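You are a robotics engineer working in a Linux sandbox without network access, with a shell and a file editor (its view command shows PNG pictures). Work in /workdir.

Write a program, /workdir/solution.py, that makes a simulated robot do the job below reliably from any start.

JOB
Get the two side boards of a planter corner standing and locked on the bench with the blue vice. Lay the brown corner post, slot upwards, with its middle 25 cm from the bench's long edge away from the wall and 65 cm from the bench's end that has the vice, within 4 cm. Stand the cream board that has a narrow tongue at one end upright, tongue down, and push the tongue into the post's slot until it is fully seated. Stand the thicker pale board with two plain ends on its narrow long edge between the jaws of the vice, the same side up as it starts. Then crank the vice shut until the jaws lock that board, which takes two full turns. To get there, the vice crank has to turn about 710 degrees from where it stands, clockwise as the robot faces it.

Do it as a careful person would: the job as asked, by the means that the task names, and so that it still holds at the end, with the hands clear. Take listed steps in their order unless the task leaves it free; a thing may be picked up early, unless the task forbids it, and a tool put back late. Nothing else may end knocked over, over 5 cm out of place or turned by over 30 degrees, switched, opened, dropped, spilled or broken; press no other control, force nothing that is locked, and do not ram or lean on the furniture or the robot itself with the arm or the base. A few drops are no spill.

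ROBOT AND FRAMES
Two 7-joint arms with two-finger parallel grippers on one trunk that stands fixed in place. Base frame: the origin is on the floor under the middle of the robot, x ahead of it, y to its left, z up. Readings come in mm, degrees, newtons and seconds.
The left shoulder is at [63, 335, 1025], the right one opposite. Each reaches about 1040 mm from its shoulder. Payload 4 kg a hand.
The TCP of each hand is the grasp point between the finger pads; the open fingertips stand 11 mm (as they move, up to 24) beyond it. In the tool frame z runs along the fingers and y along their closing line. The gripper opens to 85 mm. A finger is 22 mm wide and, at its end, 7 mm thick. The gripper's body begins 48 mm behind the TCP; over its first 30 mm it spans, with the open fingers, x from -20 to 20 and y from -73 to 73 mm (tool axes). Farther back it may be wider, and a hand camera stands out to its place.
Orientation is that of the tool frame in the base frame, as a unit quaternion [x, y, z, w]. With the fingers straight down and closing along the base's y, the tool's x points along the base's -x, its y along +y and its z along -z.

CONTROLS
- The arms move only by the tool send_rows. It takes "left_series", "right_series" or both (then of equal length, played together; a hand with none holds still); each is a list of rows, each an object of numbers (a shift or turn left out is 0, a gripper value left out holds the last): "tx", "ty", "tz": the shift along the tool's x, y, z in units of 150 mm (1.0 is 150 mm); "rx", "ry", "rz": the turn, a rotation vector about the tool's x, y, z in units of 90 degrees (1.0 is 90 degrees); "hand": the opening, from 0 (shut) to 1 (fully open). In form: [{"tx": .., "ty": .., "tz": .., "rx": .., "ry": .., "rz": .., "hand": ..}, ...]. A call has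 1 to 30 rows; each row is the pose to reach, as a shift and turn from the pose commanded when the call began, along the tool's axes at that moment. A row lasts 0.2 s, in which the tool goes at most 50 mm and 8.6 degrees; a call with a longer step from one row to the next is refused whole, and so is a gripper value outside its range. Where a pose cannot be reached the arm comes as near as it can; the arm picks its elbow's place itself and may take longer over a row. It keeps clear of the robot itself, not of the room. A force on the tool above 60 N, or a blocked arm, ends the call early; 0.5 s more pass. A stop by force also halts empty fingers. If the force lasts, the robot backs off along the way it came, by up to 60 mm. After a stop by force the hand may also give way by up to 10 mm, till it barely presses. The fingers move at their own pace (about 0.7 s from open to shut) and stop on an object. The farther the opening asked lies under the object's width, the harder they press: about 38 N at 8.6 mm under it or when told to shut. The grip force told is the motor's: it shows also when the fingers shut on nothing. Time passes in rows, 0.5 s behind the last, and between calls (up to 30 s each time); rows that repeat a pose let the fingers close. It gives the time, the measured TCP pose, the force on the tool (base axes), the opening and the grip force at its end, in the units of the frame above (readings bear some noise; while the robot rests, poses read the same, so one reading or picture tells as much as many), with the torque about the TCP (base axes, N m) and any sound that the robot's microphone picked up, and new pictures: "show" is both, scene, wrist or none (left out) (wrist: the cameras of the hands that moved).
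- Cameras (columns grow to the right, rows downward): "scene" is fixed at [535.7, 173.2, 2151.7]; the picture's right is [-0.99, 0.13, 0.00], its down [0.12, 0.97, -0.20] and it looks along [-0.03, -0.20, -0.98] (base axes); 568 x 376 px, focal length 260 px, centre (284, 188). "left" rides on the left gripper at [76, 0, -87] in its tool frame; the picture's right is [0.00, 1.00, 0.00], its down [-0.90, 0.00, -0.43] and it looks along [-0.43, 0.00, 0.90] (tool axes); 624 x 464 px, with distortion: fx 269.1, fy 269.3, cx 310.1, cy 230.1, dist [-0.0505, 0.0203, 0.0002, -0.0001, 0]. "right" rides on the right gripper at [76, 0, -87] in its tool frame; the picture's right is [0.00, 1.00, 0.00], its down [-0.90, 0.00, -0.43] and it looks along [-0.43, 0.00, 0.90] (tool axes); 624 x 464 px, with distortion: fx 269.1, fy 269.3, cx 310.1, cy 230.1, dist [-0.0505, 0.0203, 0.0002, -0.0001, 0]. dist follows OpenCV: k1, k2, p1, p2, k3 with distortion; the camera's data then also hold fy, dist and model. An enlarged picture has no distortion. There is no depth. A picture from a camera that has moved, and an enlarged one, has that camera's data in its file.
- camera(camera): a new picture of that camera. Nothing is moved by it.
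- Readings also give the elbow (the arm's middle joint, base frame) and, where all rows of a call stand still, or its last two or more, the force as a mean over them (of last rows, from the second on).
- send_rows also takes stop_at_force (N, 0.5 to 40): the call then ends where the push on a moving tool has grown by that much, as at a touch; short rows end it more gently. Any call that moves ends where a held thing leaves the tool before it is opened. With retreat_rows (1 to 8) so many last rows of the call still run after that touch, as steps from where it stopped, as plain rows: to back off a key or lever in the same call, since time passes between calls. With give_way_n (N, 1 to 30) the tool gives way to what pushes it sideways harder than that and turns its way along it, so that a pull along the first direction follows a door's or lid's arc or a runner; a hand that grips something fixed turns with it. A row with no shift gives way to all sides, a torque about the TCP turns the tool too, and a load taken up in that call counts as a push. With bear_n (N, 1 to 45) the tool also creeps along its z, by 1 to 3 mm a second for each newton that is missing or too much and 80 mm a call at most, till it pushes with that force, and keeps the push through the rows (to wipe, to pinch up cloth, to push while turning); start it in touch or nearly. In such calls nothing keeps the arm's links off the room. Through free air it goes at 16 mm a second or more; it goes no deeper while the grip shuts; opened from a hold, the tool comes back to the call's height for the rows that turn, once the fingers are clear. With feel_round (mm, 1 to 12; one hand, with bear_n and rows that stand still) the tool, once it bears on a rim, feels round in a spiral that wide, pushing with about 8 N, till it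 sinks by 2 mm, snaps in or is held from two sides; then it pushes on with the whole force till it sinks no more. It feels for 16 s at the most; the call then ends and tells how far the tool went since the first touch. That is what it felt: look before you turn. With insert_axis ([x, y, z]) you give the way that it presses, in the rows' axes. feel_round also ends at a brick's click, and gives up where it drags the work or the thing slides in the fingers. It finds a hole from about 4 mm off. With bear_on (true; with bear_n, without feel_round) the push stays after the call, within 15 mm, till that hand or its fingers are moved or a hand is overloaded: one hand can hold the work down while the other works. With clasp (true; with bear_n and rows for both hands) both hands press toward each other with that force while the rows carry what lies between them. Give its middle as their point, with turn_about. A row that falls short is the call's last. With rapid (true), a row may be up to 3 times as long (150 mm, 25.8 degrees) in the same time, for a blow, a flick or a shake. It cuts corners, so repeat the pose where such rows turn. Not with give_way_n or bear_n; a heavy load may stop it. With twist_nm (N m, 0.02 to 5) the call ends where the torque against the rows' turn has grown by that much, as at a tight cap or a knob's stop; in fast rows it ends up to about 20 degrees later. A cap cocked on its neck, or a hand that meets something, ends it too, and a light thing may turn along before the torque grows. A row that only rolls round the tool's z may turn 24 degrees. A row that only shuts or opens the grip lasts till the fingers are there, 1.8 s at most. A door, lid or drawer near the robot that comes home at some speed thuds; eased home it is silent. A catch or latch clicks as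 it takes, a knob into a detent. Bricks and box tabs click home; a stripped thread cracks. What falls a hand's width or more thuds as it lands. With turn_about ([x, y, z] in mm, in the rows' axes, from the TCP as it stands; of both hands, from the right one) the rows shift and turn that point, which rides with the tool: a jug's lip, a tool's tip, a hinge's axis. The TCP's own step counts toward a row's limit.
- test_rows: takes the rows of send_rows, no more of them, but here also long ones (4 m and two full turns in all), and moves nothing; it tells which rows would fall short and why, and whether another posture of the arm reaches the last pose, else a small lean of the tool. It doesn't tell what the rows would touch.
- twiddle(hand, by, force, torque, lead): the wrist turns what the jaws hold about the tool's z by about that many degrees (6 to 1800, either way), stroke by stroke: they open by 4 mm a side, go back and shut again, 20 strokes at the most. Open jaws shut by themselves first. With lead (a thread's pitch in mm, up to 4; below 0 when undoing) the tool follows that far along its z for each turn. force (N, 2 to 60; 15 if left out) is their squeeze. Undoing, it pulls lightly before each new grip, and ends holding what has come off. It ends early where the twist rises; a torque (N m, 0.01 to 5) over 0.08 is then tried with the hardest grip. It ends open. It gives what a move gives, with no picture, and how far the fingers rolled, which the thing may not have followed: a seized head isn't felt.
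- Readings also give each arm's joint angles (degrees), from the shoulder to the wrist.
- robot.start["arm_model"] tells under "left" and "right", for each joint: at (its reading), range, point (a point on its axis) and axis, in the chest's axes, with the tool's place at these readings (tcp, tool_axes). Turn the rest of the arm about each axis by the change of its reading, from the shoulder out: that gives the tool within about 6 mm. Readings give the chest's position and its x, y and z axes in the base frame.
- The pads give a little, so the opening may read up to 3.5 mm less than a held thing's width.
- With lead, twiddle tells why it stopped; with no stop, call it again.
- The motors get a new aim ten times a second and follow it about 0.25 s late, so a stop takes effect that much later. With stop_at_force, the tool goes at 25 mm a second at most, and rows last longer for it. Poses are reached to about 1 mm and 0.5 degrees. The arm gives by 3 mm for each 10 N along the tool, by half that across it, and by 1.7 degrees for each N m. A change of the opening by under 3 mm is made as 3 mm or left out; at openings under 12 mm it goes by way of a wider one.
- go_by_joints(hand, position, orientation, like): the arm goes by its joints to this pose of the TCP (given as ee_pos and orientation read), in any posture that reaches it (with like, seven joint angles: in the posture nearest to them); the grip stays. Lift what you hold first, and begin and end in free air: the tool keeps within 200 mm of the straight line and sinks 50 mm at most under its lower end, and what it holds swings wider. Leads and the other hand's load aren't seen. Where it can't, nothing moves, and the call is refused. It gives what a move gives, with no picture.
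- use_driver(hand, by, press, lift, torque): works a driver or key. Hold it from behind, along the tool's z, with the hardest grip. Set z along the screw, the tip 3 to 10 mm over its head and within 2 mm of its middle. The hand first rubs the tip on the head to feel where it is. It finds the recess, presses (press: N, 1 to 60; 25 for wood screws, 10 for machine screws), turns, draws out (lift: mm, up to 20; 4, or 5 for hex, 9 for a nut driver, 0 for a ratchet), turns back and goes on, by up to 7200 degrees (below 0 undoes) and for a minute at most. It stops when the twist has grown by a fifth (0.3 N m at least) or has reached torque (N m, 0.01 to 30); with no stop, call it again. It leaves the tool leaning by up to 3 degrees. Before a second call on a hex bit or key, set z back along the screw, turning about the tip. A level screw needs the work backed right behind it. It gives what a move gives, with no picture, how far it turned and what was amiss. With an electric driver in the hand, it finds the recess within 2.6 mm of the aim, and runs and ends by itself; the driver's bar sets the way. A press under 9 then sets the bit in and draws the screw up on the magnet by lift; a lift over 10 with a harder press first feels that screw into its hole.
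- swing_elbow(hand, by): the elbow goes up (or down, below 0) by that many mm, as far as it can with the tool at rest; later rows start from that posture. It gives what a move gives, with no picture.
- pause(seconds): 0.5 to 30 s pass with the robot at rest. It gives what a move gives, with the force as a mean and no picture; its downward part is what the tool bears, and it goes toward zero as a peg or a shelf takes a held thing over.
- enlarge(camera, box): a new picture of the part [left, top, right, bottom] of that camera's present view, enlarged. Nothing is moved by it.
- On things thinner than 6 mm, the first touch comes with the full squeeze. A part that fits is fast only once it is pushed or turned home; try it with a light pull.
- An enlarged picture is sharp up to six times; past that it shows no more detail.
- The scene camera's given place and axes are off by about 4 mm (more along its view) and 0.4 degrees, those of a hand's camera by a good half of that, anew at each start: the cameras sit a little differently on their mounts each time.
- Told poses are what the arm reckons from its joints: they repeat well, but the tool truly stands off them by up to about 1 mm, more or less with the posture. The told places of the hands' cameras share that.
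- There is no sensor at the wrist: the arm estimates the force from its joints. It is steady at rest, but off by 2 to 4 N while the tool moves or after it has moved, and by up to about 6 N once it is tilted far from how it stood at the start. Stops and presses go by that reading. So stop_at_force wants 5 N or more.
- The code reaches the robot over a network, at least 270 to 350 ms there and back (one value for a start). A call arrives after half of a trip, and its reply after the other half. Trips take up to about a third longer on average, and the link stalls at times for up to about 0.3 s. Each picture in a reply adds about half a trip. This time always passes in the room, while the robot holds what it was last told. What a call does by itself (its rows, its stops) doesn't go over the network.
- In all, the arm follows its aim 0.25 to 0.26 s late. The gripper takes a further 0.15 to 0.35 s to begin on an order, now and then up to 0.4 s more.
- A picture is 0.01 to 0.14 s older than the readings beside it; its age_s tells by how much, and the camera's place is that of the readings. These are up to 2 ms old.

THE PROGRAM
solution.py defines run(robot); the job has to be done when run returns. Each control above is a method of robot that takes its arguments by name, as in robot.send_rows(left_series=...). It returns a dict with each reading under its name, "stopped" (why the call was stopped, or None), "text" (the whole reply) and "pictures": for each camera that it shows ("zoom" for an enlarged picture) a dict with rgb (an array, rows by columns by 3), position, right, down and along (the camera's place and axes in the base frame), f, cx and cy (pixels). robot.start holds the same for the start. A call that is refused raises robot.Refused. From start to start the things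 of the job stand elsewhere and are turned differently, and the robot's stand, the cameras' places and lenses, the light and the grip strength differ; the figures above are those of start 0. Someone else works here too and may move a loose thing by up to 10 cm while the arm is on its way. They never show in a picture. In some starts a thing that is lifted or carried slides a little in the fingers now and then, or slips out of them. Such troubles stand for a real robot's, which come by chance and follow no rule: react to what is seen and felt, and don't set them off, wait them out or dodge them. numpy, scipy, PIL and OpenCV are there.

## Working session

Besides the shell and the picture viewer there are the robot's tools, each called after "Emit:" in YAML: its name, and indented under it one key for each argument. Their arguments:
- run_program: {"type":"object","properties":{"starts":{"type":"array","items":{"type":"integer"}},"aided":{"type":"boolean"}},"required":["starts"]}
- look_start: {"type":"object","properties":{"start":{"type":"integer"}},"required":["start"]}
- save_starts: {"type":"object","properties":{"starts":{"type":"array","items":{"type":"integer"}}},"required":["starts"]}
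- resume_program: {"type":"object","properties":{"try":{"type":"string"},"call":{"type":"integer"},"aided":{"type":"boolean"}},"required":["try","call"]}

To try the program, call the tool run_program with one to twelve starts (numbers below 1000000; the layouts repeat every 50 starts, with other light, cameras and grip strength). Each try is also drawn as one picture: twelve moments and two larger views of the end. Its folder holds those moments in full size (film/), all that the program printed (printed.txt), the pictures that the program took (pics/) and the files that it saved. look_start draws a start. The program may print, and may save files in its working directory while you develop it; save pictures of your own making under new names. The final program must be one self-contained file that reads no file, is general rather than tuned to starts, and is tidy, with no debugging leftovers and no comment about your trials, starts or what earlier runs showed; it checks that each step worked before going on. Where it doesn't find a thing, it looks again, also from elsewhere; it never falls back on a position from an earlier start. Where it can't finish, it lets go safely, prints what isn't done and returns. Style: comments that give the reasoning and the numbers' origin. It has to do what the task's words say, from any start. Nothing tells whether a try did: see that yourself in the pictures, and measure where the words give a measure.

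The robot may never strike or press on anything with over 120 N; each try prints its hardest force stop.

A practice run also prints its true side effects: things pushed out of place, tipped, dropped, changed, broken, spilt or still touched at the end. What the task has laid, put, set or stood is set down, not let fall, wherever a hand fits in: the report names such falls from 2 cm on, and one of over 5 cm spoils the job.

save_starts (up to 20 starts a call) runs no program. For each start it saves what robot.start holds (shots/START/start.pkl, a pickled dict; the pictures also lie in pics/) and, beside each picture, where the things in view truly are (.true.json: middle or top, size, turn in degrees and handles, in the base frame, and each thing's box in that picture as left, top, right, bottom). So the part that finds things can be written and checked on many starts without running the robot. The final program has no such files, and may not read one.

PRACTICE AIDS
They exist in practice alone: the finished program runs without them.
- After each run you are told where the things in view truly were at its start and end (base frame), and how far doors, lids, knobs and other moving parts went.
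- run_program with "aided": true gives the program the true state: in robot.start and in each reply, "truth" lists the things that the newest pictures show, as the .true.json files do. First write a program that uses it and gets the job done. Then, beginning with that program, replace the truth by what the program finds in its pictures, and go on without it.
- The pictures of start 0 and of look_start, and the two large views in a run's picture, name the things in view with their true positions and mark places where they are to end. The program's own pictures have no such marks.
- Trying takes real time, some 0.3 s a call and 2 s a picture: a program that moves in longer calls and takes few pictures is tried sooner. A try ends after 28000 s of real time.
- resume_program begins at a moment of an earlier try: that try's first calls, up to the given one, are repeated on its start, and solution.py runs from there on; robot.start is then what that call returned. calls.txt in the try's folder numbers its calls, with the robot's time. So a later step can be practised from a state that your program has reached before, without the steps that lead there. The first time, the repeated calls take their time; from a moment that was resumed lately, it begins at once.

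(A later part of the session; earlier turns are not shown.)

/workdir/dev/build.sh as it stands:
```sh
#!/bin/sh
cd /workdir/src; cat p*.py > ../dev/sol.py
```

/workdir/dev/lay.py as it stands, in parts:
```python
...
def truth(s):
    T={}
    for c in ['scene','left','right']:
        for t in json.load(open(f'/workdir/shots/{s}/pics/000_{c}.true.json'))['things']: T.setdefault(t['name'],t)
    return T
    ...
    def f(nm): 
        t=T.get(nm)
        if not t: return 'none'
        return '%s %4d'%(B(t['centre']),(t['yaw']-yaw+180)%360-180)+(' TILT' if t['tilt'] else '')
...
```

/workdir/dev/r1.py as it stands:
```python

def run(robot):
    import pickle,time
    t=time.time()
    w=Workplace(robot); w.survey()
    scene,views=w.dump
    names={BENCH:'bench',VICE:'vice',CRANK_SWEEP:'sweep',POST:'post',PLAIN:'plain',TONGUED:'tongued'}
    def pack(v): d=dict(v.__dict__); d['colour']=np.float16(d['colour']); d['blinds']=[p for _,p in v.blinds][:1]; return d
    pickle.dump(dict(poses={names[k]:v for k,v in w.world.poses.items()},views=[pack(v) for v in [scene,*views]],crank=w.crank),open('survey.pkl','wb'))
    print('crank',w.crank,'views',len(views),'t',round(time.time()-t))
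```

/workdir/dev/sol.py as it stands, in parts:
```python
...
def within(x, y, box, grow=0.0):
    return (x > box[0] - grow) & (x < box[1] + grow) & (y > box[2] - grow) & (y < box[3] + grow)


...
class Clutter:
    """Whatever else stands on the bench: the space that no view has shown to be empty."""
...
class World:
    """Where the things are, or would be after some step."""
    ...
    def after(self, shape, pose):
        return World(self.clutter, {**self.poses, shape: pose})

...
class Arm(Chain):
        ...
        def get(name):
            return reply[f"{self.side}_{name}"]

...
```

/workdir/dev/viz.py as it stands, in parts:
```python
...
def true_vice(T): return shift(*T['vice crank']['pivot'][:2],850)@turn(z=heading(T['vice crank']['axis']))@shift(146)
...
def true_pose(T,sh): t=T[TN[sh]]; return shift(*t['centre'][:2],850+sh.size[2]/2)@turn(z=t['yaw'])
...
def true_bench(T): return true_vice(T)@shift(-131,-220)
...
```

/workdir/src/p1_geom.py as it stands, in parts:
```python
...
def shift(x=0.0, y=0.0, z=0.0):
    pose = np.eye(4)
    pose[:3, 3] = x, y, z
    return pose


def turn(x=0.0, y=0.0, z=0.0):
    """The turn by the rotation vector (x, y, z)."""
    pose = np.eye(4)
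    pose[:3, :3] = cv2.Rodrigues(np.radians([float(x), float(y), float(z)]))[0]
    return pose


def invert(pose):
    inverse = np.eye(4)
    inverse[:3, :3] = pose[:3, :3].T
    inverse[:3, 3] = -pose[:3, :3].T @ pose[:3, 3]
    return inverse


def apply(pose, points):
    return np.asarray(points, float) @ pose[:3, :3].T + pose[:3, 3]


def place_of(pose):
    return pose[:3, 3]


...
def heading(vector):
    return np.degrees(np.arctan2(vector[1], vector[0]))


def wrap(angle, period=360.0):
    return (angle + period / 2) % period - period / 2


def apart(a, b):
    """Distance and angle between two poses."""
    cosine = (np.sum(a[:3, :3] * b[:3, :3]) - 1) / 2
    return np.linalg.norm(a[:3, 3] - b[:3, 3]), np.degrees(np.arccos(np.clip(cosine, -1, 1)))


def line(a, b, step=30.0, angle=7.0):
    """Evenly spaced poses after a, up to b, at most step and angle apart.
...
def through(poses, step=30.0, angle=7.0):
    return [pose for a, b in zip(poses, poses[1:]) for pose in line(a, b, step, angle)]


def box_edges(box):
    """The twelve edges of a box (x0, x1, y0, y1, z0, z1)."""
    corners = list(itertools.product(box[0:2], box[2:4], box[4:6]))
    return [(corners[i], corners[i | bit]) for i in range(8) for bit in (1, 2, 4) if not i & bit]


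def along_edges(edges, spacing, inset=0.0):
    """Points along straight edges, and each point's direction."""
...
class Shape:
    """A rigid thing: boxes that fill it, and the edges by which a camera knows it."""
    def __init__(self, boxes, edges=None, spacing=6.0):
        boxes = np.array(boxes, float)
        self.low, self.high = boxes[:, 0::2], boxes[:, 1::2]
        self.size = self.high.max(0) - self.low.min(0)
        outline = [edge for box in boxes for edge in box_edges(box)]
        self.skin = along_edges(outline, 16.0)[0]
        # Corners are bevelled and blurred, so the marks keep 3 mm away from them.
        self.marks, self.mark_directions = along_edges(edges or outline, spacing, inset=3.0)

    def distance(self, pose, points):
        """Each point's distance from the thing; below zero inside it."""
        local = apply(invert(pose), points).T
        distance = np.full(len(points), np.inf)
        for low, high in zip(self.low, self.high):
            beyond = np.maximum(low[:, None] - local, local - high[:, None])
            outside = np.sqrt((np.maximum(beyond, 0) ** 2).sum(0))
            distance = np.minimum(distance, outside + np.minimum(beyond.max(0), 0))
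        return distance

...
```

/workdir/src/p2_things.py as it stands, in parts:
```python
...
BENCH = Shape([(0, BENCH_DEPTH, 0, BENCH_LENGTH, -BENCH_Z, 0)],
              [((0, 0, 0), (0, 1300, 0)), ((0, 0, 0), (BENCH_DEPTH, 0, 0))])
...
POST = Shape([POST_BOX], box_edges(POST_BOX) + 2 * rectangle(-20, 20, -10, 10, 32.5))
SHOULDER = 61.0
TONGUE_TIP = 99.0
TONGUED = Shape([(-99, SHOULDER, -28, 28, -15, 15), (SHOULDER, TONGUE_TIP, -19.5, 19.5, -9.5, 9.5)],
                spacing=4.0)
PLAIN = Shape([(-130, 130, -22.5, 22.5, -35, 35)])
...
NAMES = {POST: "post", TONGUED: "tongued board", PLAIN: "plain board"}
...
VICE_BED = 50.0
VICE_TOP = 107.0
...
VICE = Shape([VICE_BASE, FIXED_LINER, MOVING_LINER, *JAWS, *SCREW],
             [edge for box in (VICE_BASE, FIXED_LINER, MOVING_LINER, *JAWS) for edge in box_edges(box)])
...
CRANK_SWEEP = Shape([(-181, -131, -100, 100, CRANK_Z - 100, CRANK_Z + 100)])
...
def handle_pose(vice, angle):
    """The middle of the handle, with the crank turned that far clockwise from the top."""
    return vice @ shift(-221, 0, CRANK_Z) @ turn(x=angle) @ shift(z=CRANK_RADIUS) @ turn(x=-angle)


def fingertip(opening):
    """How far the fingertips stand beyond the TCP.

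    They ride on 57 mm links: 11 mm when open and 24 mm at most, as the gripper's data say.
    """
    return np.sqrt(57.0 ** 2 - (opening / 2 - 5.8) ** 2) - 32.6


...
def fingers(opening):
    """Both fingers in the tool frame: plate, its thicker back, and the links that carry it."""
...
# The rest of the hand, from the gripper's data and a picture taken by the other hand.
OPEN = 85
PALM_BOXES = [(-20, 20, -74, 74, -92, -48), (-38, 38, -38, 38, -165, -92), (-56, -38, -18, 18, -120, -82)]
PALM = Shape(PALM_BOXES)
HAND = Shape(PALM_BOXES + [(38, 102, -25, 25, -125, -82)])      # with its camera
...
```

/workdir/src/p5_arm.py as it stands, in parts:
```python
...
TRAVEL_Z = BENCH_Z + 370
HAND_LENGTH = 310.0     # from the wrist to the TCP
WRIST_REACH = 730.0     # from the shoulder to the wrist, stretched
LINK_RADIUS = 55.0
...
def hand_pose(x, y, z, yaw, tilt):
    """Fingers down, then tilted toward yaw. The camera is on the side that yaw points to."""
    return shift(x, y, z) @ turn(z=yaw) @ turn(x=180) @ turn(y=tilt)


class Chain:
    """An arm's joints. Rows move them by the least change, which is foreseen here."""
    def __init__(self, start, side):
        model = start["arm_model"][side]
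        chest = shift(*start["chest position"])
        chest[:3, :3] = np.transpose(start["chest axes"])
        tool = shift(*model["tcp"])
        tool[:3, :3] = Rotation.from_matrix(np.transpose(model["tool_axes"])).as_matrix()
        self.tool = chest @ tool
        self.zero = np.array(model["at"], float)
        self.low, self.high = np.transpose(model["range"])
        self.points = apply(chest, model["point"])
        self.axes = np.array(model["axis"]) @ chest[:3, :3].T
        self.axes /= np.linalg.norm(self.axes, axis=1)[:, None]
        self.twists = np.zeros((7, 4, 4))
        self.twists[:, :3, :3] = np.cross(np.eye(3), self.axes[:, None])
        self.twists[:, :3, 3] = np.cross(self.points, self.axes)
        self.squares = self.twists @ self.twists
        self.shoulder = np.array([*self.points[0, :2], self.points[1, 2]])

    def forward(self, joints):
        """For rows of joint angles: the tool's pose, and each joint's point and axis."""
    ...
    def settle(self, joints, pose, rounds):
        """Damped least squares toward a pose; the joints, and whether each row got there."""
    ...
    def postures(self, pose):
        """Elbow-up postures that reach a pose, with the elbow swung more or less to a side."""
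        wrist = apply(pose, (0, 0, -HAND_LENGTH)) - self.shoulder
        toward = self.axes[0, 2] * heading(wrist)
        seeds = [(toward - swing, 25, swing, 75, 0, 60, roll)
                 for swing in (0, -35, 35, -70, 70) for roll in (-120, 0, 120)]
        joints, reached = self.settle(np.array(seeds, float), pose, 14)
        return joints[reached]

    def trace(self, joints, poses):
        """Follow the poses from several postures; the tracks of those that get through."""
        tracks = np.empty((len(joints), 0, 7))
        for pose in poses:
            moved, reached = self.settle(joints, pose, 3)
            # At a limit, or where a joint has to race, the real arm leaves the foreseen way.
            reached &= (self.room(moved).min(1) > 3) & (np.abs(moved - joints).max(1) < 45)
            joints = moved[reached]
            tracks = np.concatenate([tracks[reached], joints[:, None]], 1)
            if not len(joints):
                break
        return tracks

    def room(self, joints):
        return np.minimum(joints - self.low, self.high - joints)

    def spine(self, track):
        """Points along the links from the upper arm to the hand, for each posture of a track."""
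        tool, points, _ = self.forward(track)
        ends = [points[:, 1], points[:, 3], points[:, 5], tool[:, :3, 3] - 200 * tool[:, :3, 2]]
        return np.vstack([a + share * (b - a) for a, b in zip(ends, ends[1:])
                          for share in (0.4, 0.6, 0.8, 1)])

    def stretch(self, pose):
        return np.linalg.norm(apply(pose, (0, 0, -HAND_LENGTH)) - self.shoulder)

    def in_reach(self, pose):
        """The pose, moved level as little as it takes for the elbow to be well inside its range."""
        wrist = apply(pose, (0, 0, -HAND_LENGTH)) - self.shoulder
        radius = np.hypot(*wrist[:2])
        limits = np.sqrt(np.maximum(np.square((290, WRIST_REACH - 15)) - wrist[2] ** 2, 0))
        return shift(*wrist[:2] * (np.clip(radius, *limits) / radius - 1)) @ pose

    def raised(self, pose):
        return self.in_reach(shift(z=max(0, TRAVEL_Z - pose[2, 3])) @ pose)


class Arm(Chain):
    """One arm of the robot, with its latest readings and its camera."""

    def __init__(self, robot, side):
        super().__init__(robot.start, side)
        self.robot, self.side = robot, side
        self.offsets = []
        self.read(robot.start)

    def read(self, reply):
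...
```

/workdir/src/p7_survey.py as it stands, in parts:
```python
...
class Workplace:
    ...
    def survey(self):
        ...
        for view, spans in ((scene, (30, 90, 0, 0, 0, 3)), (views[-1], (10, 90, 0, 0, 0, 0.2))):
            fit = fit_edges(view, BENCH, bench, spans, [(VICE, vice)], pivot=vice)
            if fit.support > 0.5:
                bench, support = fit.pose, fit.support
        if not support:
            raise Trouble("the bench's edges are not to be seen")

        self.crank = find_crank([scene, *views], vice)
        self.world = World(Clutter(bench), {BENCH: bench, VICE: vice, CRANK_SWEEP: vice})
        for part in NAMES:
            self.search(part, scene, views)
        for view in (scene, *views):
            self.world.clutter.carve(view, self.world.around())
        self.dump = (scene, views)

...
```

```bash
cd /workdir; python3 - <<'E'
p='src/p1_geom.py'; s=open(p).read()
a=s.index('        outline = [edge for box'); b=s.index('    def distance(self, pose')
s=s[:a]+'''        edges = edges or [edge for box in boxes for edge in box_edges(box)]
        # Corners are bevelled and blurred, so the marks keep 3 mm away from them.
        self.marks, self.mark_directions = along_edges(edges, spacing, inset=3.0)

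    @functools.cached_property
    def skin(self):
        """Points all over the surface, less than half the thinnest board apart."""
        skin = []
        for low, high in zip(self.low, self.high):
            points = np.array(list(itertools.product(
                *(np.linspace(a, b, int((b - a) // 14) + 2) for a, b in zip(low, high)))))
            skin.append(points[((points == low) | (points == high)).any(1)])
        return np.vstack(skin)

'''+s[b:]
open(p,'w').write(s)
p='src/p5_arm.py'; s=open(p).read()
s=s.replace('''self.points[1, 2]])
''','''self.points[1, 2]])
        self.column = Shape([(-55, 55, -55, 55, -300, 400)])    # its base and upright upper arm
''')
open(p,'w').write(s)
p='src/p7_survey.py'; s=open(p).read()
s=s.replace('''        self.world = World(Clutter(bench), {BENCH: bench, VICE: vice, CRANK_SWEEP: vice})
''','''        self.world = World(Clutter(bench), {BENCH: bench, VICE: vice, CRANK_SWEEP: vice,
                                            **{arm.column: shift(*arm.shoulder) for arm in self.arms}})
''')
open(p,'w').write(s)
p='dev/r1.py'; s=open(p).read()
s=s.replace("for k,v in w.world.poses.items()}","for k,v in w.world.poses.items() if k in names}")
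open(p,'w').write(s)
E
cat > src/p6_plan.py <<'E'


# ---------------------------------------------------------------------------- planning
# Costs rank the ways of doing a step: 1 is one clear drawback, such as a joint near its limit
# or a hand that passes close to something. What can't be done costs infinitely much.

POST_GOAL = (250.0, 650.0)      # from the bench's front edge and from its vice end
HOVER = 110.0                   # from here the camera shows most of a part, at 0.7 mm a pixel
# How high a part is over its place before it comes down: the depth it sinks in, and some air.
HEADROOM = {BENCH: 30.0, POST: TONGUE_TIP - SHOULDER + 18, VICE: VICE_TOP - VICE_BED + 30}


def shortfall(value, enough):
    return np.maximum(0, 1 - value / enough)


def room_cost(gap, least):
    return shortfall(gap, 25) if gap >= least else np.inf


def best_posture(arm, world, waypoints, postures=None):
    """The cost of following the waypoints, and the posture to begin in."""
    poses = through(waypoints, 50.0, 15.0)
    tracks = arm.trace(arm.postures(waypoints[0]) if postures is None else postures, [waypoints[0], *poses])
    if not len(tracks):
        return np.inf, None
    # Drawbacks: limits, an elbow swung far out, and a straight wrist, whose rolls may flip.
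    costs = (shortfall(arm.room(tracks).min(1), 20).sum(1) + np.abs(tracks[..., 2]).max(1) / 120
             + shortfall(np.abs(tracks[..., 5]).min(1), 20))
    for k in np.argsort(costs)[:4]:
        if world.distance(arm.spine(tracks[k]), [arm.column]).min() > LINK_RADIUS + 10:
            return costs[k], tracks[k, 0]
    return np.inf, None


@dataclass
class Grip:
    """A way to hold a part across its width."""
    tool: np.ndarray    # the tool's pose in the part's frame
    opening: int        # on the way in
    drags: bool         # so far from the middle that the part has to stay on the bench
    cost: float


@dataclass
class Transfer:
    """A way to bring a part to a goal, where it rests on base."""
    arm: Chain
    part: Shape
    grip: Grip
    goal: np.ndarray
    base: Shape
    cost: float = 0.0
    lift: float = 0.0
    posture: np.ndarray = None

    def route(self, world):
        """The hand's waypoints: in, hover, grasp, lifted, above, release, leave, out."""
        grasp, release = world[self.part] @ self.grip.tool, self.goal @ self.grip.tool
        hover, leave = grasp @ shift(z=-HOVER), release @ shift(z=-HOVER)
        lifted = self.arm.in_reach(shift(z=self.lift) @ grasp) if self.lift else grasp
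        headroom = 0 if self.grip.drags else HEADROOM[self.base]
        above = shift(z=max(headroom, lifted[2, 3] - release[2, 3])) @ release
        return [self.arm.raised(hover), hover, grasp, lifted, above, release, leave, self.arm.raised(leave)]

    def check(self, world, posture=None):
        """Choose the lowest lift that clears everything, and a posture; return what they cost.

        With a posture given, the hand already hovers over the part.
        """
        part, hold = self.part, invert(self.grip.tool)
        hand = (HAND, fingers(self.grip.opening))
        for self.lift in (0,) if self.grip.drags else (30, 60, 95, 135, 185, 260):
            route = self.route(world)
            carry = [route[3], *line(route[3], route[4], 25.0, 8.0)]
            ignore = [part, BENCH] if self.grip.drags else [part]
            least = min(12, world.gap(part, [world[part]], ignore) - 1) if self.grip.drags else 12
            if (world.gap(part, [pose @ hold for pose in carry], ignore) > least
                    and all(world.gap(shape, carry, ignore) > 10 for shape in hand)):
                break
        else:
            return np.inf
        for state, waypoints in ((world, route[:3]), (world.after(part, self.goal), route[:-4:-1])):
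            way = through(waypoints)[:-1]
            if state.gap(HAND, way) < 5 or state.gap(hand[1], way, [part, self.base]) < 3:
                return np.inf
        if posture is None:
            cost, self.posture = best_posture(self.arm, world.after(part, self.goal), route)
        else:
            cost, _ = best_posture(self.arm, world.after(part, self.goal), route[1:], posture[None])
        return cost + self.lift / 300


def grips(world, part, base):
    """The grips that the part's neighbours leave room for."""
    _, width, height = part.size
    opening = min(OPEN, round(width) + 18)
    if base is POST:
        # Tilted toward the tongue, the hand ends up tilted the other way once the board stands,
        # with the camera below, where it sees tongue and slot. The mass centre is at -10.
        ways = itertools.product((0,), (25, 35, 45, 55), (-10, -45, -75), (24, 18))
    elif base is VICE:
        # The board stands 11 mm above the jaws; only the thin last 7 mm of a finger fit beside it.
        ways = itertools.product((0, 180), (0, 15, -15, 30, -30, 45), (0,), (15,))
    else:
        end = part.size[0] / 2 - 30
        ways = itertools.product((0, 180), (0, 15, -15, 30, -30, 45, 60), (0, -end / 2, -end),
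                                 (min(34, height - 6), 20))
    for side, tilt, offset, depth in ways:
        # The fingertips' lowest corner goes that deep, with the pads' middle at the offset.
        tip, lean = fingertip(width), np.radians(tilt)
        z = height / 2 - depth + tip * np.cos(lean) + 11 * abs(np.sin(lean))
        tool = turn(z=side) @ hand_pose(offset - (tip - 10) * np.sin(lean), 0, z, 0, tilt)
        x, _, z = apply(invert(tool), (TONGUE_TIP + 20, 0, 0)) - CAMERA_PLACE
        if part.distance(invert(tool), HAND.skin).min() < 5 or (base is POST and x > 0.23 * z):
            continue        # the palm would touch, or the slot would lie beyond the picture's rim
        grasp = [world[part] @ tool]
        cost = (room_cost(world.gap(HAND, grasp, [part]), 8)
                + room_cost(world.gap(fingers(opening), grasp, [part, BENCH]), 3)
                + abs(tilt - 35 * (base is POST)) / 60 + abs(offset) / 100 + shortfall(depth, 34))
        if cost < np.inf:
            drags = base is BENCH and offset != 0
            yield Grip(tool, opening, drags, cost + drags)


def plan_transfer(world, arms, part, goals, base, banned=(), below=np.inf):
    """The cheapest transfer to one of the goals, given as (pose, cost); None if there is none."""
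    options = []
    for grip in grips(world, part, base):
        grasp = world[part] @ grip.tool
        for arm, (goal, cost) in itertools.product(arms, goals):
            release = goal @ grip.tool
            stretches = np.array([arm.stretch(grasp), arm.stretch(release)])
            tried = any(arm is other and max(apart(grasp, a) + apart(release, b)) < 10
                        for other, a, b in banned)
            if stretches.min() > 260 and stretches.max() < WRIST_REACH - 6 and not tried:
                cost += (grip.cost + shortfall(WRIST_REACH - stretches, 70).sum()
                         + abs(wrap(heading(release[:, 1]) - heading(grasp[:, 1]))) / 300)
                options.append(Transfer(arm, part, grip, goal, base, cost))
    best = None
    for option in sorted(options, key=lambda option: option.cost)[:150]:
        if option.cost + 0.3 >= below:
            break
        release = [option.goal @ option.grip.tool]
        option.cost += (room_cost(world.gap(HAND, release, [part]), 8)
                        + room_cost(world.gap(fingers(option.grip.opening), release, [part, base]), 3))
        if option.cost < below:
            option.cost += option.check(world)
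        if option.cost < below:
            best, below = option, option.cost
    return best


def in_slot(post, side=90):
    """The tongued board with its shoulders on the post."""
    return post @ shift(z=POST.size[2] / 2) @ turn(z=side) @ turn(y=90) @ shift(x=-SHOULDER)


def in_vice(vice, side=90):
    return vice @ shift(z=VICE_BED + PLAIN.size[2] / 2) @ turn(z=side)


def plan_tongued(world, arms, banned=()):
    goals = [(in_slot(world[POST], side), 0) for side in (90, -90)]
    return plan_transfer(world, arms, TONGUED, goals, POST, banned)


def plan_plain(world, arms, banned=()):
    goals = [(in_vice(world[VICE], side), 0) for side in (90, -90)]
    return plan_transfer(world, arms, PLAIN, goals, VICE, banned)


def plan_post(world, arms, banned=()):
    """The post's turn is free. It is chosen so that both boards can follow."""
    options = []
    for yaw in range(0, 180, 15):
        goal = world[BENCH] @ shift(*POST_GOAL, POST.size[2] / 2) @ turn(z=yaw)
        cost = room_cost(world.gap(POST, [goal], [POST, BENCH]) - 8, 4)
        if cost < np.inf and (tongued := plan_tongued(world.after(POST, goal), arms)):
            options.append((cost + tongued.cost, goal))
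    best, below = None, np.inf
    for cost, goal in sorted(options, key=lambda option: option[0]):
        goals = [(goal, cost), (goal @ turn(z=180), cost)]
        if post := plan_transfer(world, arms, POST, goals, BENCH, banned, below):
            if plan_plain(world.after(POST, goal).after(TONGUED, in_slot(goal)), arms):
                best, below = post, post.cost
    return best


def plan_aside(world, arms, part, banned=()):
    """Bring a part to a free place, within easy reach and away from the post's goal."""
    bench, start = world[BENCH], world[part]
    centre = apply(bench, [(*POST_GOAL, 30)])
    goals = []
    for across, along, yaw in itertools.product(range(70, 460, 35), range(330, 1150, 35), range(0, 180, 20)):
        goal = bench @ shift(across, along, part.size[2] / 2) @ turn(z=yaw)
        moved = np.linalg.norm(place_of(goal) - place_of(start))
        ends = apply(goal, np.outer((-0.5, 0.5), (part.size[0], 0, 0)))
        reach = min(np.linalg.norm(place_of(goal) - arm.shoulder) for arm in arms)
        if 40 < moved < 500 and apply(invert(bench), ends)[:, 0].min() > 25:
            # The post, 155 mm to its corners, should be free to lie any way round.
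            in_the_way = 0 if part is POST else shortfall(part.distance(goal, centre)[0], 185)
            goals.append((goal, moved / 500 + 4 * in_the_way + max(0, reach - 660) / 100))
    free = []
    for goal, cost in sorted(goals, key=lambda goal: goal[1]):
        gap = world.gap(part, [goal], [part, BENCH])
        if gap > 20 and len(free) < 60:
            free += [(goal @ turn(z=side), cost + 2 * shortfall(gap, 55)) for side in (0, 180)]
        if len(free) >= 60:
            break
    return plan_transfer(world, arms, part, free, BENCH, banned)


@dataclass
class Cranking:
    """A way to hold the crank's handle. The handle spins on its pin, so the hand keeps its turn."""
    arm: Chain
    tool: np.ndarray    # the tool's pose in the handle's frame
    cost: float
    posture: np.ndarray = None

    def at(self, world, angle):
        return handle_pose(world[VICE], angle) @ self.tool


def plan_cranking(world, arms, first, last, banned=()):
    options = []
    for roll, lean, side in itertools.product(range(-80, 81, 20), (10, 25, 40, 55), (0, 180)):
        # The hand leans back from the vice, or its body would meet the hub at the circle's bottom.
        tool = turn(x=roll) @ hand_pose(-5, 0, 0, 0, lean) @ turn(z=side)
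        circle = [handle_pose(world[VICE], angle) @ tool for angle in range(0, 360, 20)]
        cost = (room_cost(world.gap(HAND, circle), 10) + room_cost(world.gap(fingers(OPEN), circle), 5)
                + abs(lean - 25) / 40 + abs(roll) / 120 + side / 400)
        options += [Cranking(arm, tool, cost) for arm in arms
                    if not any(arm is other.arm and np.allclose(tool, other.tool) for other in banned)]
    best, below = None, np.inf
    for option in sorted(options, key=lambda option: option.cost):
        if option.cost + 0.3 >= below:
            break
        circle = [option.at(world, angle) for angle in np.arange(first, last + 30, 20)]
        hover, leave = (option.at(world, angle) @ shift(z=-HOVER) for angle in (first, last))
        route = [option.arm.raised(hover), hover, *circle, leave, option.arm.raised(leave)]
        cost, option.posture = best_posture(option.arm, world, route)
        if option.cost + cost < below and world.gap(HAND, through(route[:3]) + through(route[-3:])) > 10:
            best, below = option, option.cost + cost
    return best
E
python3 - <<'E'
p='/workdir/src/p2_things.py'; s=open(p).read()
s=s.replace("OPEN = 85\n","OPEN = 85\nCAMERA_PLACE = (76, 0, -87)\n")
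open(p,'w').write(s)
E
sh dev/build.sh; cd dev; cat >> viz.py <<'E'
_CL=None
def true_world(s):
    global _CL
    d=start(s); T=truth(s); arms=[Chain(d,'left'),Chain(d,'right')]; arms[0].side='L'; arms[1].side='R'; B=true_bench(T); V=true_vice(T)
    c=Clutter(B); x,y=c.grid.x,c.grid.y; c.solid=np.zeros((*x.shape,39),bool)
    for box,h in [((400,560,790,935),26),((270,520,1050,1270),20),((575,750,410,750),26),((330,690,55,315),1),((751,999,-200,2000),26)]: c.solid[within(x,y,box),:h]=True
    return World(c,{BENCH:B,VICE:V,CRANK_SWEEP:V,**{a.column:shift(*a.shoulder) for a in arms},**{sh:true_pose(T,sh) for sh in NAMES}}),arms
def say(t,w=None):
    if t is None: return '-'
    g=t.grip.tool; tilt=np.degrees(np.arcsin(-(g[:3,0]@(0,0,-1))))
    return '%s%.1f t%d o%d h%d'%(t.arm.side,t.cost,round(tilt),g[0,3],t.lift)
E
cat > t10.py <<'E'
from viz import *
import sys
for s in eval(sys.argv[1]):
    w,arms=true_world(s); t0=time.time(); out='%2d '%s
    p=plan_post(w,arms)
    if p is None:
        a=plan_aside(w,arms,PLAIN); out+='ASIDE %s (%d) '%(say(a),plan_plain(w,arms) is not None)
        if a: w=w.after(PLAIN,a.goal); p=plan_post(w,arms)
    out+='post '+say(p)
    if p:
        w=w.after(POST,p.goal); t=plan_tongued(w,arms); w=w.after(TONGUED,t.goal); q=plan_plain(w,arms); out+=' | '+say(t)+' | '+say(q); w=w.after(PLAIN,q.goal)
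    t1=time.time(); c=plan_cranking(w,arms,0,715)
    out+=' | crank '+('%s%.1f'%(c.arm.side,c.cost) if c else '-')
    print(out,'%.0fs %.0fs'%(t1-t0,time.time()-t1),flush=True)
E
export OMP_NUM_THREADS=1 OPENBLAS_NUM_THREADS=1; (python3 t10.py 'range(0,20)' > /tmp/a.txt 2>&1 &  python3 t10.py 'range(20,40)' > /tmp/b.txt 2>&1; wait); cat /tmp/a.txt /tmp/b.txt
```

```text
 0 ASIDE R1.5 t30 o5 h30 (0) post - | crank L0.6 6s 2s
 1 ASIDE L4.2 t30 o105 h0 (0) post - | crank R0.6 65s 2s
 2 ASIDE - (0) post - | crank L0.6 5s 2s
 3 ASIDE L3.1 t45 o8 h60 (0) post - | crank L0.6 2s 2s
 4 post L5.8 t45 o-2 h30 | L3.0 t45 o-16 h185 | L3.8 t45 o8 h260 | crank L0.6 14s 2s
 5 ASIDE R3.2 t45 o8 h260 (0) post - | crank L0.8 19s 3s
 6 ASIDE - (0) post - | crank R1.3 31s 5s
 7 ASIDE L1.4 t15 o-3 h30 (1) post - | crank L0.6 29s 2s
 8 ASIDE R0.9 t15 o-3 h30 (1) post - | crank L0.8 6s 4s
 9 ASIDE L1.9 t15 o3 h95 (1) post - | crank L0.6 28s 3s
10 ASIDE - (0) post - | crank L0.6 13s 2s
11 ASIDE L2.0 t45 o-8 h95 (1) post - | crank L0.6 32s 2s
12 ASIDE - (0) post - | crank L0.6 10s 2s
13 ASIDE L2.0 t30 o-5 h30 (1) post - | crank L0.6 73s 2s
14 ASIDE L2.8 t45 o8 h30 (0) post - | crank R0.6 4s 3s
15 ASIDE L2.3 t30 o5 h260 (1) post - | crank L0.6 11s 2s
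16 ASIDE - (0) post - | crank L0.6 3s 2s
17 ASIDE - (0) post - | crank L0.6 1s 2s
18 ASIDE - (0) post - | crank L0.6 16s 2s
19 ASIDE R3.8 t45 o-8 h30 (0) post - | crank L0.6 1s 2s
20 ASIDE L1.5 t-15 o-3 h30 (1) post - | crank L0.6 11s 2s
21 ASIDE - (0) post - | crank L0.6 11s 2s
22 ASIDE R1.4 t45 o8 h30 (0) post - | crank L0.6 2s 2s
23 ASIDE - (0) post - | crank L0.6 2s 2s
24 ASIDE - (0) post - | crank L0.6 22s 2s
25 ASIDE - (1) post - | crank L0.6 11s 2s
26 post L3.2 t0 o0 h30 | L2.4 t35 o-15 h185 | L1.7 t15 o3 h95 | crank L0.6 24s 2s
27 ASIDE L1.0 t30 o-5 h30 (1) post - | crank L0.6 6s 2s
28 ASIDE - (0) post - | crank L0.6 4s 2s
29 ASIDE - (0) post - | crank L0.6 36s 2s
30 ASIDE L3.3 t15 o-53 h0 (0) post - | crank L0.6 13s 2s
31 ASIDE - (0) post - | crank L0.6 1s 2s
32 ASIDE L1.8 t30 o-5 h60 (1) post - | crank L0.6 4s 2s
33 ASIDE L1.3 t30 o-5 h30 (0) post - | crank L0.6 16s 2s
34 ASIDE R2.9 t45 o-8 h135 (0) post L3.4 t-15 o0 h30 | L2.3 t35 o-15 h185 | L2.6 t45 o-8 h135 | crank L0.6 66s 2s
35 ASIDE R3.3 t45 o-8 h95 (1) post - | crank L0.6 17s 2s
36 ASIDE L2.0 t30 o-5 h60 (1) post - | crank L0.6 8s 2s
37 ASIDE - (0) post - | crank L0.6 2s 2s
38 ASIDE L2.6 t30 o5 h30 (1) post - | crank L0.6 15s 2s
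39 ASIDE L1.2 t15 o3 h30 (1) post L3.2 t0 o0 h30 | L2.4 t35 o-15 h135 | L1.7 t15 o3 h95 | crank L0.6 54s 2s
```

```bash
cd /workdir/dev; cat >> viz.py <<'E'
import sys,collections
class Why:
    "count the lines at which planner functions return inf"
    def __enter__(s):
        s.c=collections.Counter()
        def prof(f,ev,arg):
            if ev=='return' and f.f_code.co_name in('check','best_posture','trace','room_cost'):
                n=f.f_code.co_name
                if n=='trace':
                    if not len(arg):
                        L=f.f_locals; k=arg.shape[1]/len(L['poses']); m=L.get('moved'); j=tuple(sorted(set(L['self'].room(m).argmin(1)[L['self'].room(m).min(1)<=3]+1))) if m is not None and len(m) else 'ik'
                        s.c['trace%.1f:%s'%(k,''.join(map(str,j)))]+=1
                    return
                v=arg[0] if isinstance(arg,tuple) else arg
                s.c[n+(':%d'%(f.f_back.f_lineno if n=='room_cost' else f.f_lineno) if v==np.inf else ' ok')]+=1
        sys.setprofile(prof); return s
    def __exit__(s,*a): sys.setprofile(None); print(dict(s.c.most_common(12)))
E
cat > t11.py <<'E'
from viz import *
for s in [7,8,13,27]:
    w,arms=true_world(s); w=w.after(PLAIN,shift(3000))
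    with Why():
        R=[]
        for yaw in range(0,180,30):
            goal=w[BENCH]@shift(250,650,32.5)@turn(z=yaw); t=plan_tongued(w.after(POST,goal),arms); p=plan_transfer(w,arms,POST,[(goal,0),(goal@turn(z=180),0)],BENCH)
            R.append(say(t)+'/'+say(p))
        print(s,R)
E
python3 t11.py; grep -n "return np.inf\|room_cost(" sol.py | cut -c1-110
```

```text
{'room_cost ok': 178, 'best_posture ok': 8, 'check ok': 8, 'room_cost:908': 2, 'trace0.8:7': 1, 'best_posture:816': 1, 'check:881': 1}
807:def room_cost(gap, least):
816:        return np.inf, None
823:    return np.inf, None
872:            return np.inf
876:                return np.inf
908:        cost = (room_cost(world.gap(HAND, grasp, [part]), 8)
909:                + room_cost(world.gap(fingers(opening), grasp, [part, BENCH]), 3)
935:        option.cost += (room_cost(world.gap(HAND, release, [part]), 8)
936:                        + room_cost(world.gap(fingers(option.grip.opening), release, [part, base]), 3))
968:        cost = room_cost(world.gap(POST, [goal], [POST, BENCH]) - 8, 4)
1022:        cost = (room_cost(world.gap(HAND, circle), 10) + room_cost(world.gap(fingers(OPEN), circle), 5)Traceback (most recent call last):
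  File "/workdir/dev/t11.py", line 7, in <module>
    goal=w[BENCH]@shift(250,650,32.5)@turn(z=yaw); t=plan_tongued(w.after(POST,goal),arms); p=plan_transfer(w,arms,POST,[(goal,0),(goal@turn(z=180),0)],BENCH)
                                                                                              ~~~~~~~~~~~~~^^^^^^^^^^^^^^^^^^^^^^^^^^^^^^^^^^^^^^^^^^^^^^^^^^^
  File "/workdir/dev/sol.py", line 938, in plan_transfer
    option.cost += option.check(world)
                   ~~~~~~~~~~~~^^^^^^^
  File "/workdir/dev/sol.py", line 878, in check
    cost, self.posture = best_posture(self.arm, world.after(part, self.goal), route)
                         ~~~~~~~~~~~~^^^^^^^^^^^^^^^^^^^^^^^^^^^^^^^^^^^^^^^^^^^^^^^
  File "/workdir/dev/sol.py", line 814, in best_posture
    tracks = arm.trace(arm.postures(waypoints[0]) if postures is None else postures, [waypoints[0], *poses])
  File "/workdir/dev/sol.py", line 660, in trace
    moved, reached = self.settle(joints, pose, 3)
                     ~~~~~~~~~~~^^^^^^^^^^^^^^^^^
  File "/workdir/dev/sol.py", line 645, in settle
    return joints, (np.linalg.norm(error, axis=1) < 0.02) & (np.trace(rest, axis1=1, axis2=2) > 2)
                                                             ~~~~~~~~^^^^^^^^^^^^^^^^^^^^^^^^
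    return asanyarray(a).trace(
        offset=offset, axis1=axis1, axis2=axis2, dtype=dtype, out=out
    )
  File "/workdir/dev/viz.py", line 65, in prof
    L=f.f_locals; k=arg.shape[1]/len(L['poses']); m=L.get('moved'); j=tuple(sorted(set(L['self'].room(m).argmin(1)[L['self'].room(m).min(1)<=3]+1))) if m is not None and len(m) else 'ik'
                    ~~~~~~~~~^^^
IndexError: tuple index out of range
```

```bash
cd /workdir/dev; sed -i "s/if ev=='return' and f.f_code.co_name in/if ev=='return' and f.f_code.co_filename.endswith('sol.py') and f.f_code.co_name in/" viz.py; python3 t11.py
```

```text
7 ['L1.5 t35 o-15 h95/L1.1 t15 o0 h30', 'L1.0 t35 o-15 h95/R1.1 t30 o1 h30', 'L1.4 t35 o-15 h135/R1.1 t30 o1 h30', 'L2.8 t25 o-14 h185/L1.5 t30 o-1 h30', '-/L0.8 t30 o-1 h30', '-/L1.0 t30 o-1 h30']
{'room_cost ok': 1176, 'best_posture:816': 74, 'check:881': 74, 'best_posture ok': 40, 'check ok': 40, 'trace0.0:ik': 34, 'trace0.7:7': 19, 'room_cost:908': 12, 'trace0.6:7': 5, 'trace0.6:6': 5, 'trace0.9:7': 4, 'trace1.0:6': 4}
8 ['-/R1.5 t30 o1 h30', '-/R1.3 t30 o1 h30', '-/R1.1 t30 o1 h30', '-/R1.5 t30 o1 h30', '-/-', '-/R2.7 t30 o1 h30']
{'room_cost ok': 1238, 'best_posture:816': 173, 'check:881': 173, 'trace0.0:ik': 153, 'room_cost:908': 108, 'check:872': 22, 'room_cost:909': 18, 'trace0.0:6': 17, 'best_posture ok': 7, 'check ok': 7, 'trace0.7:7': 1, 'trace0.7:6': 1}
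13 ['-/L0.5 t15 o0 h30', '-/L0.6 t15 o0 h30', '-/L0.9 t-15 o0 h30', '-/L1.1 t0 o0 h30', '-/L0.7 t15 o0 h30', '-/L0.5 t15 o0 h30']
{'room_cost ok': 1376, 'best_posture:816': 171, 'check:881': 171, 'trace0.0:ik': 161, 'best_posture ok': 25, 'check ok': 25, 'check:876': 12, 'trace0.5:7': 6, 'trace0.6:7': 2, 'trace0.4:7': 1, 'trace1.0:6': 1}
27 ['-/R2.0 t45 o-2 h60', '-/R1.7 t30 o-1 h60', '-/R1.5 t45 o-2 h60', '-/R2.1 t45 o-2 h60', '-/L4.2 t-30 o-118 h0', '-/L4.6 t-30 o-118 h0']
{'room_cost ok': 1592, 'best_posture:816': 247, 'check:881': 247, 'trace0.0:ik': 164, 'check:872': 53, 'trace0.5:4': 33, 'trace0.0:6': 28, 'trace0.6:4': 16, 'check:876': 15, 'room_cost:909': 12, 'best_posture ok': 7, 'check ok': 7}
```

```bash
cd /workdir; python3 - <<'E'
p='src/p5_arm.py'; s=open(p).read()
a=s.index('    def raised(self, pose):'); b=s.index('class Arm(Chain)')
s=s[:a]+'''    def raised(self, pose):
        """An easy pose at travel height over this one, with the hand rolled the same way."""
        offset = pose[:2, 3] - self.shoulder[:2]
        yaw, radius = heading(offset), np.clip(np.linalg.norm(offset), 400, 580)
        roll = heading(pose[:, 1]) + 90 - yaw
        return (shift(*self.shoulder[:2]) @ turn(z=yaw) @ hand_pose(radius, 0, TRAVEL_Z, 0, 25)
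                @ turn(z=-roll))


'''+s[b:]
s=s.replace('''        wrist = apply(pose, (0, 0, -HAND_LENGTH)) - self.shoulder
        toward = self.axes[0, 2] * heading(wrist)
        seeds = [(toward - swing, 25, swing, 75, 0, 60, roll)
                 for swing in (0, -35, 35, -70, 70) for roll in (-120, 0, 120)]
        joints, reached = self.settle(np.array(seeds, float), pose, 14)
        return joints[reached]
''','''        key = pose.round(2).tobytes()
        if key not in self.solved:
            toward = self.axes[0, 2] * heading(apply(pose, (0, 0, -HAND_LENGTH)) - self.shoulder)
            seeds = [(toward - swing, 25, swing, 75, 0, 60, roll)
                     for swing in (0, -35, 35, -70, 70) for roll in (-120, 0, 120)]
            joints, reached = self.settle(np.array(seeds, float), pose, 14)
            self.solved[key] = joints[reached]
        return self.solved[key]
''')
s=s.replace('''upright upper arm
''','''upright upper arm
        self.solved = {}
''')
s=s.replace('''    def in_reach(self''','''    def reaches(self, pose):
        return 260 < self.stretch(pose) < WRIST_REACH - 6 and len(self.postures(pose)) > 0

    def in_reach(self''')
s=s.replace('''        tracks = np.empty((len(joints), 0, 7))
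        for pose in poses:
''','''        tracks = np.empty((len(joints), 0, 7))
        for pose in poses:
            if not len(joints):
                break
''').replace('''            if not len(joints):
                break
        return tracks''','''        return tracks''')
open(p,'w').write(s)

p='src/p6_plan.py'; s=open(p).read()
s=s.replace("POST: TONGUE_TIP - SHOULDER + 18","POST: TONGUE_TIP - SHOULDER + 45")
a=s.index('        part, hold = self.part'); b=s.index('def grips(world')
s=s[:a]+'''        part, hold = self.part, invert(self.grip.tool)
        done, claws = world.after(part, self.goal), fingers(self.grip.opening)

        def arm_cost():
            if posture is not None:
                return best_posture(self.arm, done, self.route(world)[1:], posture[None])[0]
            cost, self.posture = best_posture(self.arm, done, self.route(world))
            return cost

        def carries_clear():
            lifted, above = self.route(world)[3:5]
            way = [lifted, *line(lifted, above, 25.0, 8.0)]
            ignore = [part, BENCH] if self.grip.drags else [part]
            least = min(12, world.gap(part, [world[part]], ignore) - 1) if self.grip.drags else 12
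            return (world.gap(part, [pose @ hold for pose in way], ignore) > least
                    and world.gap(HAND, way, [part]) > 10 and world.gap(claws, way, [part, BENCH]) > 8)

        lifts = (0,) if self.grip.drags else (30, 60, 95, 135, 185, 260)
        self.lift = lifts[0]
        cost = arm_cost()
        if cost == np.inf:
            return cost
        route = self.route(world)
        for state, waypoints in ((world, route[:3]), (done, route[:-4:-1])):
            way = through(waypoints)[:-1]
            if state.gap(HAND, way) < 5 or state.gap(claws, way, [part, self.base]) < 3:
                return np.inf
        for self.lift in lifts:
            if carries_clear():
                return (cost if self.lift == lifts[0] else arm_cost()) + self.lift / 300
        return np.inf


@functools.lru_cache(maxsize=None)
'''+s[b:]
a=s.index('def grips(world'); b=s.index('def in_slot(')
s=s[:a]+'''def grips(part, base):
    """The ways to hold a part that is to be put on base."""
    length, width, height = part.size
    if base is POST:
        # Tilted toward the tongue, the hand ends up tilted the other way once the board stands,
        # with the camera below, where it sees tongue and slot. The mass centre is at -10.
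        ways = itertools.product((0,), (25, 35, 45, 55), (-10, -45, -75), (24, 18))
    elif base is VICE:
        # The board stands 11 mm above the jaws; only the thin last 7 mm of a finger fit beside it.
        ways = itertools.product((0, 180), (0, 15, -15, 30, -30, 45), (0,), (15,))
    else:
        ways = itertools.product((0, 180), (0, 15, -15, 30, -30, 45, 60, 70),
                                 (0, 30 - length / 2, 15 - length / 2), (min(34, height - 6), 20))
    found = {}
    for side, tilt, offset, depth in ways:
        # The fingertips' lowest corner goes that deep, with the pads' middle at the offset.
        tip, lean = fingertip(width), np.radians(tilt)
        z = height / 2 - depth + tip * np.cos(lean) + 11 * abs(np.sin(lean))
        tool = turn(z=side) @ hand_pose(offset - (tip - 10) * np.sin(lean), 0, z, 0, tilt)
        x, _, z = apply(invert(tool), (TONGUE_TIP + 20, 0, 0)) - CAMERA_PLACE
        if part.distance(invert(tool), HAND.skin).min() < 5 or (base is POST and x > 0.23 * z):
            continue        # the palm would touch, or the slot would lie beyond the picture's rim
        drags = base is BENCH and offset != 0
        cost = abs(tilt - 35 * (base is POST)) / 60 + abs(offset) / 100 + shortfall(depth, 34) + drags
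        found.setdefault((side, tilt, offset), Grip(tool, min(OPEN, round(width) + 18), drags, cost))
    return list(found.values())


def hand_room(world, grip, pose, *touched):
    """What it costs that other things are near the hand when it holds a part at a pose."""
    tool = [pose @ grip.tool]
    return (room_cost(world.gap(HAND, tool, touched[:1]), 8)
            + room_cost(world.gap(fingers(grip.opening), tool, touched), 3))


def plan_transfer(world, arms, part, goals, base, banned=(), below=np.inf):
    """The cheapest transfer to one of the goals, given as (pose, cost); None if there is none."""
    options = []
    for arm, grip in itertools.product(arms, grips(part, base)):
        grasp = world[part] @ grip.tool
        if not arm.reaches(grasp) or (room := hand_room(world, grip, world[part], part, BENCH)) == np.inf:
            continue
        for goal, cost in goals:
            release = goal @ grip.tool
            stretches = np.array([arm.stretch(grasp), arm.stretch(release)])
            cost += (grip.cost + room + shortfall(WRIST_REACH - stretches, 70).sum()
                     + abs(wrap(heading(release[:, 1]) - heading(grasp[:, 1]))) / 300)
            if stretches[1] < WRIST_REACH - 6 and not any(
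                    arm is other and max(apart(grasp, a) + apart(release, b)) < 10 for other, a, b in banned):
                options.append(Transfer(arm, part, grip, goal, base, cost))
    best = None
    for option in sorted(options, key=lambda option: option.cost)[:100]:
        if option.cost + 0.4 >= below:
            break
        if option.arm.reaches(option.goal @ option.grip.tool):
            option.cost += hand_room(world, option.grip, option.goal, part, base)
            option.cost += option.check(world) if option.cost < below else 0
            if option.cost < below:
                best, below = option, option.cost
    return best


'''+s[b:]
open(p,'w').write(s)
E
sh dev/build.sh; cd dev; cat > t12.py <<'E'
from viz import *
for s in range(40):
    w,arms=true_world(s); out='%2d'%s
    for part,base in ((POST,BENCH),(TONGUED,POST),(TONGUED,BENCH),(PLAIN,VICE),(PLAIN,BENCH)):
        out+=' | '
        for a in arms:
            G=[g for g in grips(part,base) if a.reaches(w[part]@g.tool) and hand_room(w,g,w[part],part,BENCH)<np.inf]
            out+='%s%d/%d '%(a.side,sum(not g.drags for g in G),sum(g.drags for g in G))
    P=w[PLAIN]
    if 'L0/0 R0/0' in out[-12:]:
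        out+=' '.join('%s d%d a%d'%(a.side,np.hypot(*(P[:2,3]-a.shoulder[:2])),abs(wrap(heading(P[:2,3]-a.shoulder[:2])-heading(P[:,0]),180))) for a in arms)
    print(out)
E
python3 t12.py
```

```text
 0 | L12/29 R7/19  | L2/0 R0/0  | L6/13 R0/0  | L0/0 R3/0  | L0/0 R5/6 
 1 | L12/25 R0/0  | L8/0 R0/0  | L9/18 R0/0  | L0/0 R0/0  | L0/12 R0/0 
 2 | L9/20 R7/10  | L8/0 R0/0  | L5/13 R0/0  | L0/0 R0/0  | L0/0 R0/0 L d918 a69 R d918 a67
 3 | L5/16 R11/12  | L0/0 R0/0  | L8/16 R0/0  | L1/0 R0/0  | L1/7 R0/0 
 4 | L12/23 R0/4  | L8/0 R0/0  | L7/14 R0/0  | L1/0 R0/0  | L1/3 R0/0 
 5 | L5/12 R7/16  | L0/0 R0/0  | L10/12 R0/0  | L1/0 R1/0  | L1/3 R1/3 
 6 | L7/10 R11/15  | L8/0 R7/0  | L13/25 R3/7  | L0/0 R0/0  | L0/0 R0/0 L d1004 a63 R d868 a75
 7 | L12/25 R11/18  | L8/0 R0/0  | L13/24 R0/1  | L7/0 R3/0  | L7/11 R3/5 
 8 | L12/23 R3/8  | L0/0 R0/0  | L9/14 R0/0  | L7/0 R7/0  | L7/16 R7/19 
 9 | L12/23 R1/5  | L6/0 R0/0  | L13/20 R0/0  | L9/0 R0/0  | L9/8 R0/0 
10 | L7/16 R11/22  | L8/0 R8/0  | L13/28 R3/9  | L3/0 R1/0  | L3/10 R1/8 
11 | L12/26 R9/18  | L8/0 R1/0  | L8/15 R0/2  | L3/0 R3/0  | L3/7 R3/7 
12 | L9/15 R0/6  | L7/0 R0/0  | L13/25 R0/0  | L0/0 R0/0  | L0/0 R0/0 L d881 a60 R d921 a76
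13 | L11/17 R2/10  | L8/0 R0/0  | L13/28 R0/0  | L7/0 R0/0  | L7/11 R0/0 
14 | L5/12 R12/18  | L0/0 R0/0  | L8/14 R2/6  | L1/0 R0/0  | L1/9 R0/0 
15 | L11/20 R11/12  | L2/0 R0/0  | L12/18 R4/10  | L5/0 R1/0  | L5/8 R1/6 
16 | L0/7 R2/8  | L8/0 R0/0  | L13/22 R0/2  | L0/0 R0/0  | L0/0 R0/6 
17 | L9/21 R9/20  | L8/0 R8/0  | L9/20 R3/8  | L0/0 R0/0  | L0/0 R0/0 L d890 a54 R d864 a81
18 | L7/16 R1/0  | L2/0 R0/0  | L12/18 R0/0  | L10/0 R0/0  | L10/15 R0/0 
19 | L7/19 R12/24  | L0/0 R0/0  | L8/15 R0/0  | L0/0 R1/0  | L0/0 R1/3 
20 | L12/32 R0/0  | L0/0 R0/0  | L8/15 R0/0  | L9/0 R0/0  | L11/20 R0/0 
21 | L9/17 R0/0  | L2/0 R0/0  | L11/18 R0/0  | L0/0 R0/0  | L0/0 R0/0 L d688 a87 R d1219 a62
22 | L7/20 R5/12  | L0/0 R0/0  | L10/21 R0/3  | L3/0 R3/0  | L3/9 R3/10 
23 | L11/22 R9/10  | L1/0 R0/0  | L12/21 R0/0  | L0/0 R0/0  | L0/0 R0/0 L d951 a53 R d1014 a87
24 | L12/27 R3/5  | L4/0 R0/0  | L11/18 R0/2  | L8/0 R0/0  | L8/13 R0/0 
25 | L12/27 R0/0  | L2/0 R0/0  | L11/16 R0/0  | L12/0 R0/0  | L12/21 R0/0 
26 | L12/22 R3/4  | L8/0 R0/0  | L13/28 R0/0  | L9/0 R0/0  | L9/16 R0/1 
27 | L12/32 R3/10  | L3/0 R0/0  | L9/12 R0/0  | L5/0 R3/0  | L5/13 R3/12 
28 | L5/12 R3/2  | L3/0 R0/0  | L13/26 R0/0  | L0/0 R0/0  | L0/0 R0/0 L d874 a75 R d1016 a64
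29 | L11/22 R0/0  | L3/0 R0/0  | L11/15 R0/0  | L0/0 R0/0  | L0/0 R0/0 L d857 a41 R d1004 a82
30 | L12/24 R0/6  | L1/0 R0/0  | L9/14 R0/2  | L3/0 R0/0  | L3/10 R0/0 
31 | L7/17 R5/16  | L8/0 R0/0  | L12/22 R0/0  | L0/0 R0/0  | L0/0 R0/0 L d908 a47 R d937 a89
32 | L9/20 R7/20  | L2/0 R0/0  | L13/22 R0/0  | L5/0 R1/0  | L5/8 R1/4 
33 | L7/17 R7/18  | L8/0 R0/0  | L9/20 R0/2  | L5/0 R0/0  | L5/13 R0/0 
34 | L12/31 R7/17  | L8/0 R0/0  | L9/19 R0/0  | L0/0 R1/0  | L0/7 R1/8 
35 | L11/23 R9/12  | L5/0 R0/0  | L13/24 R0/0  | L0/0 R1/0  | L0/0 R1/3 
36 | L12/22 R11/13  | L0/0 R0/0  | L7/15 R0/3  | L5/0 R0/0  | L5/14 R0/4 
37 | L7/19 R5/8  | L0/0 R0/0  | L7/10 R0/0  | L0/0 R0/0  | L0/0 R0/2 
38 | L12/23 R0/0  | L1/0 R0/0  | L12/15 R0/0  | L7/0 R0/0  | L7/12 R0/0 
39 | L12/32 R0/6  | L8/0 R0/0  | L13/30 R0/0  | L11/0 R0/0  | L11/19 R0/0 
```

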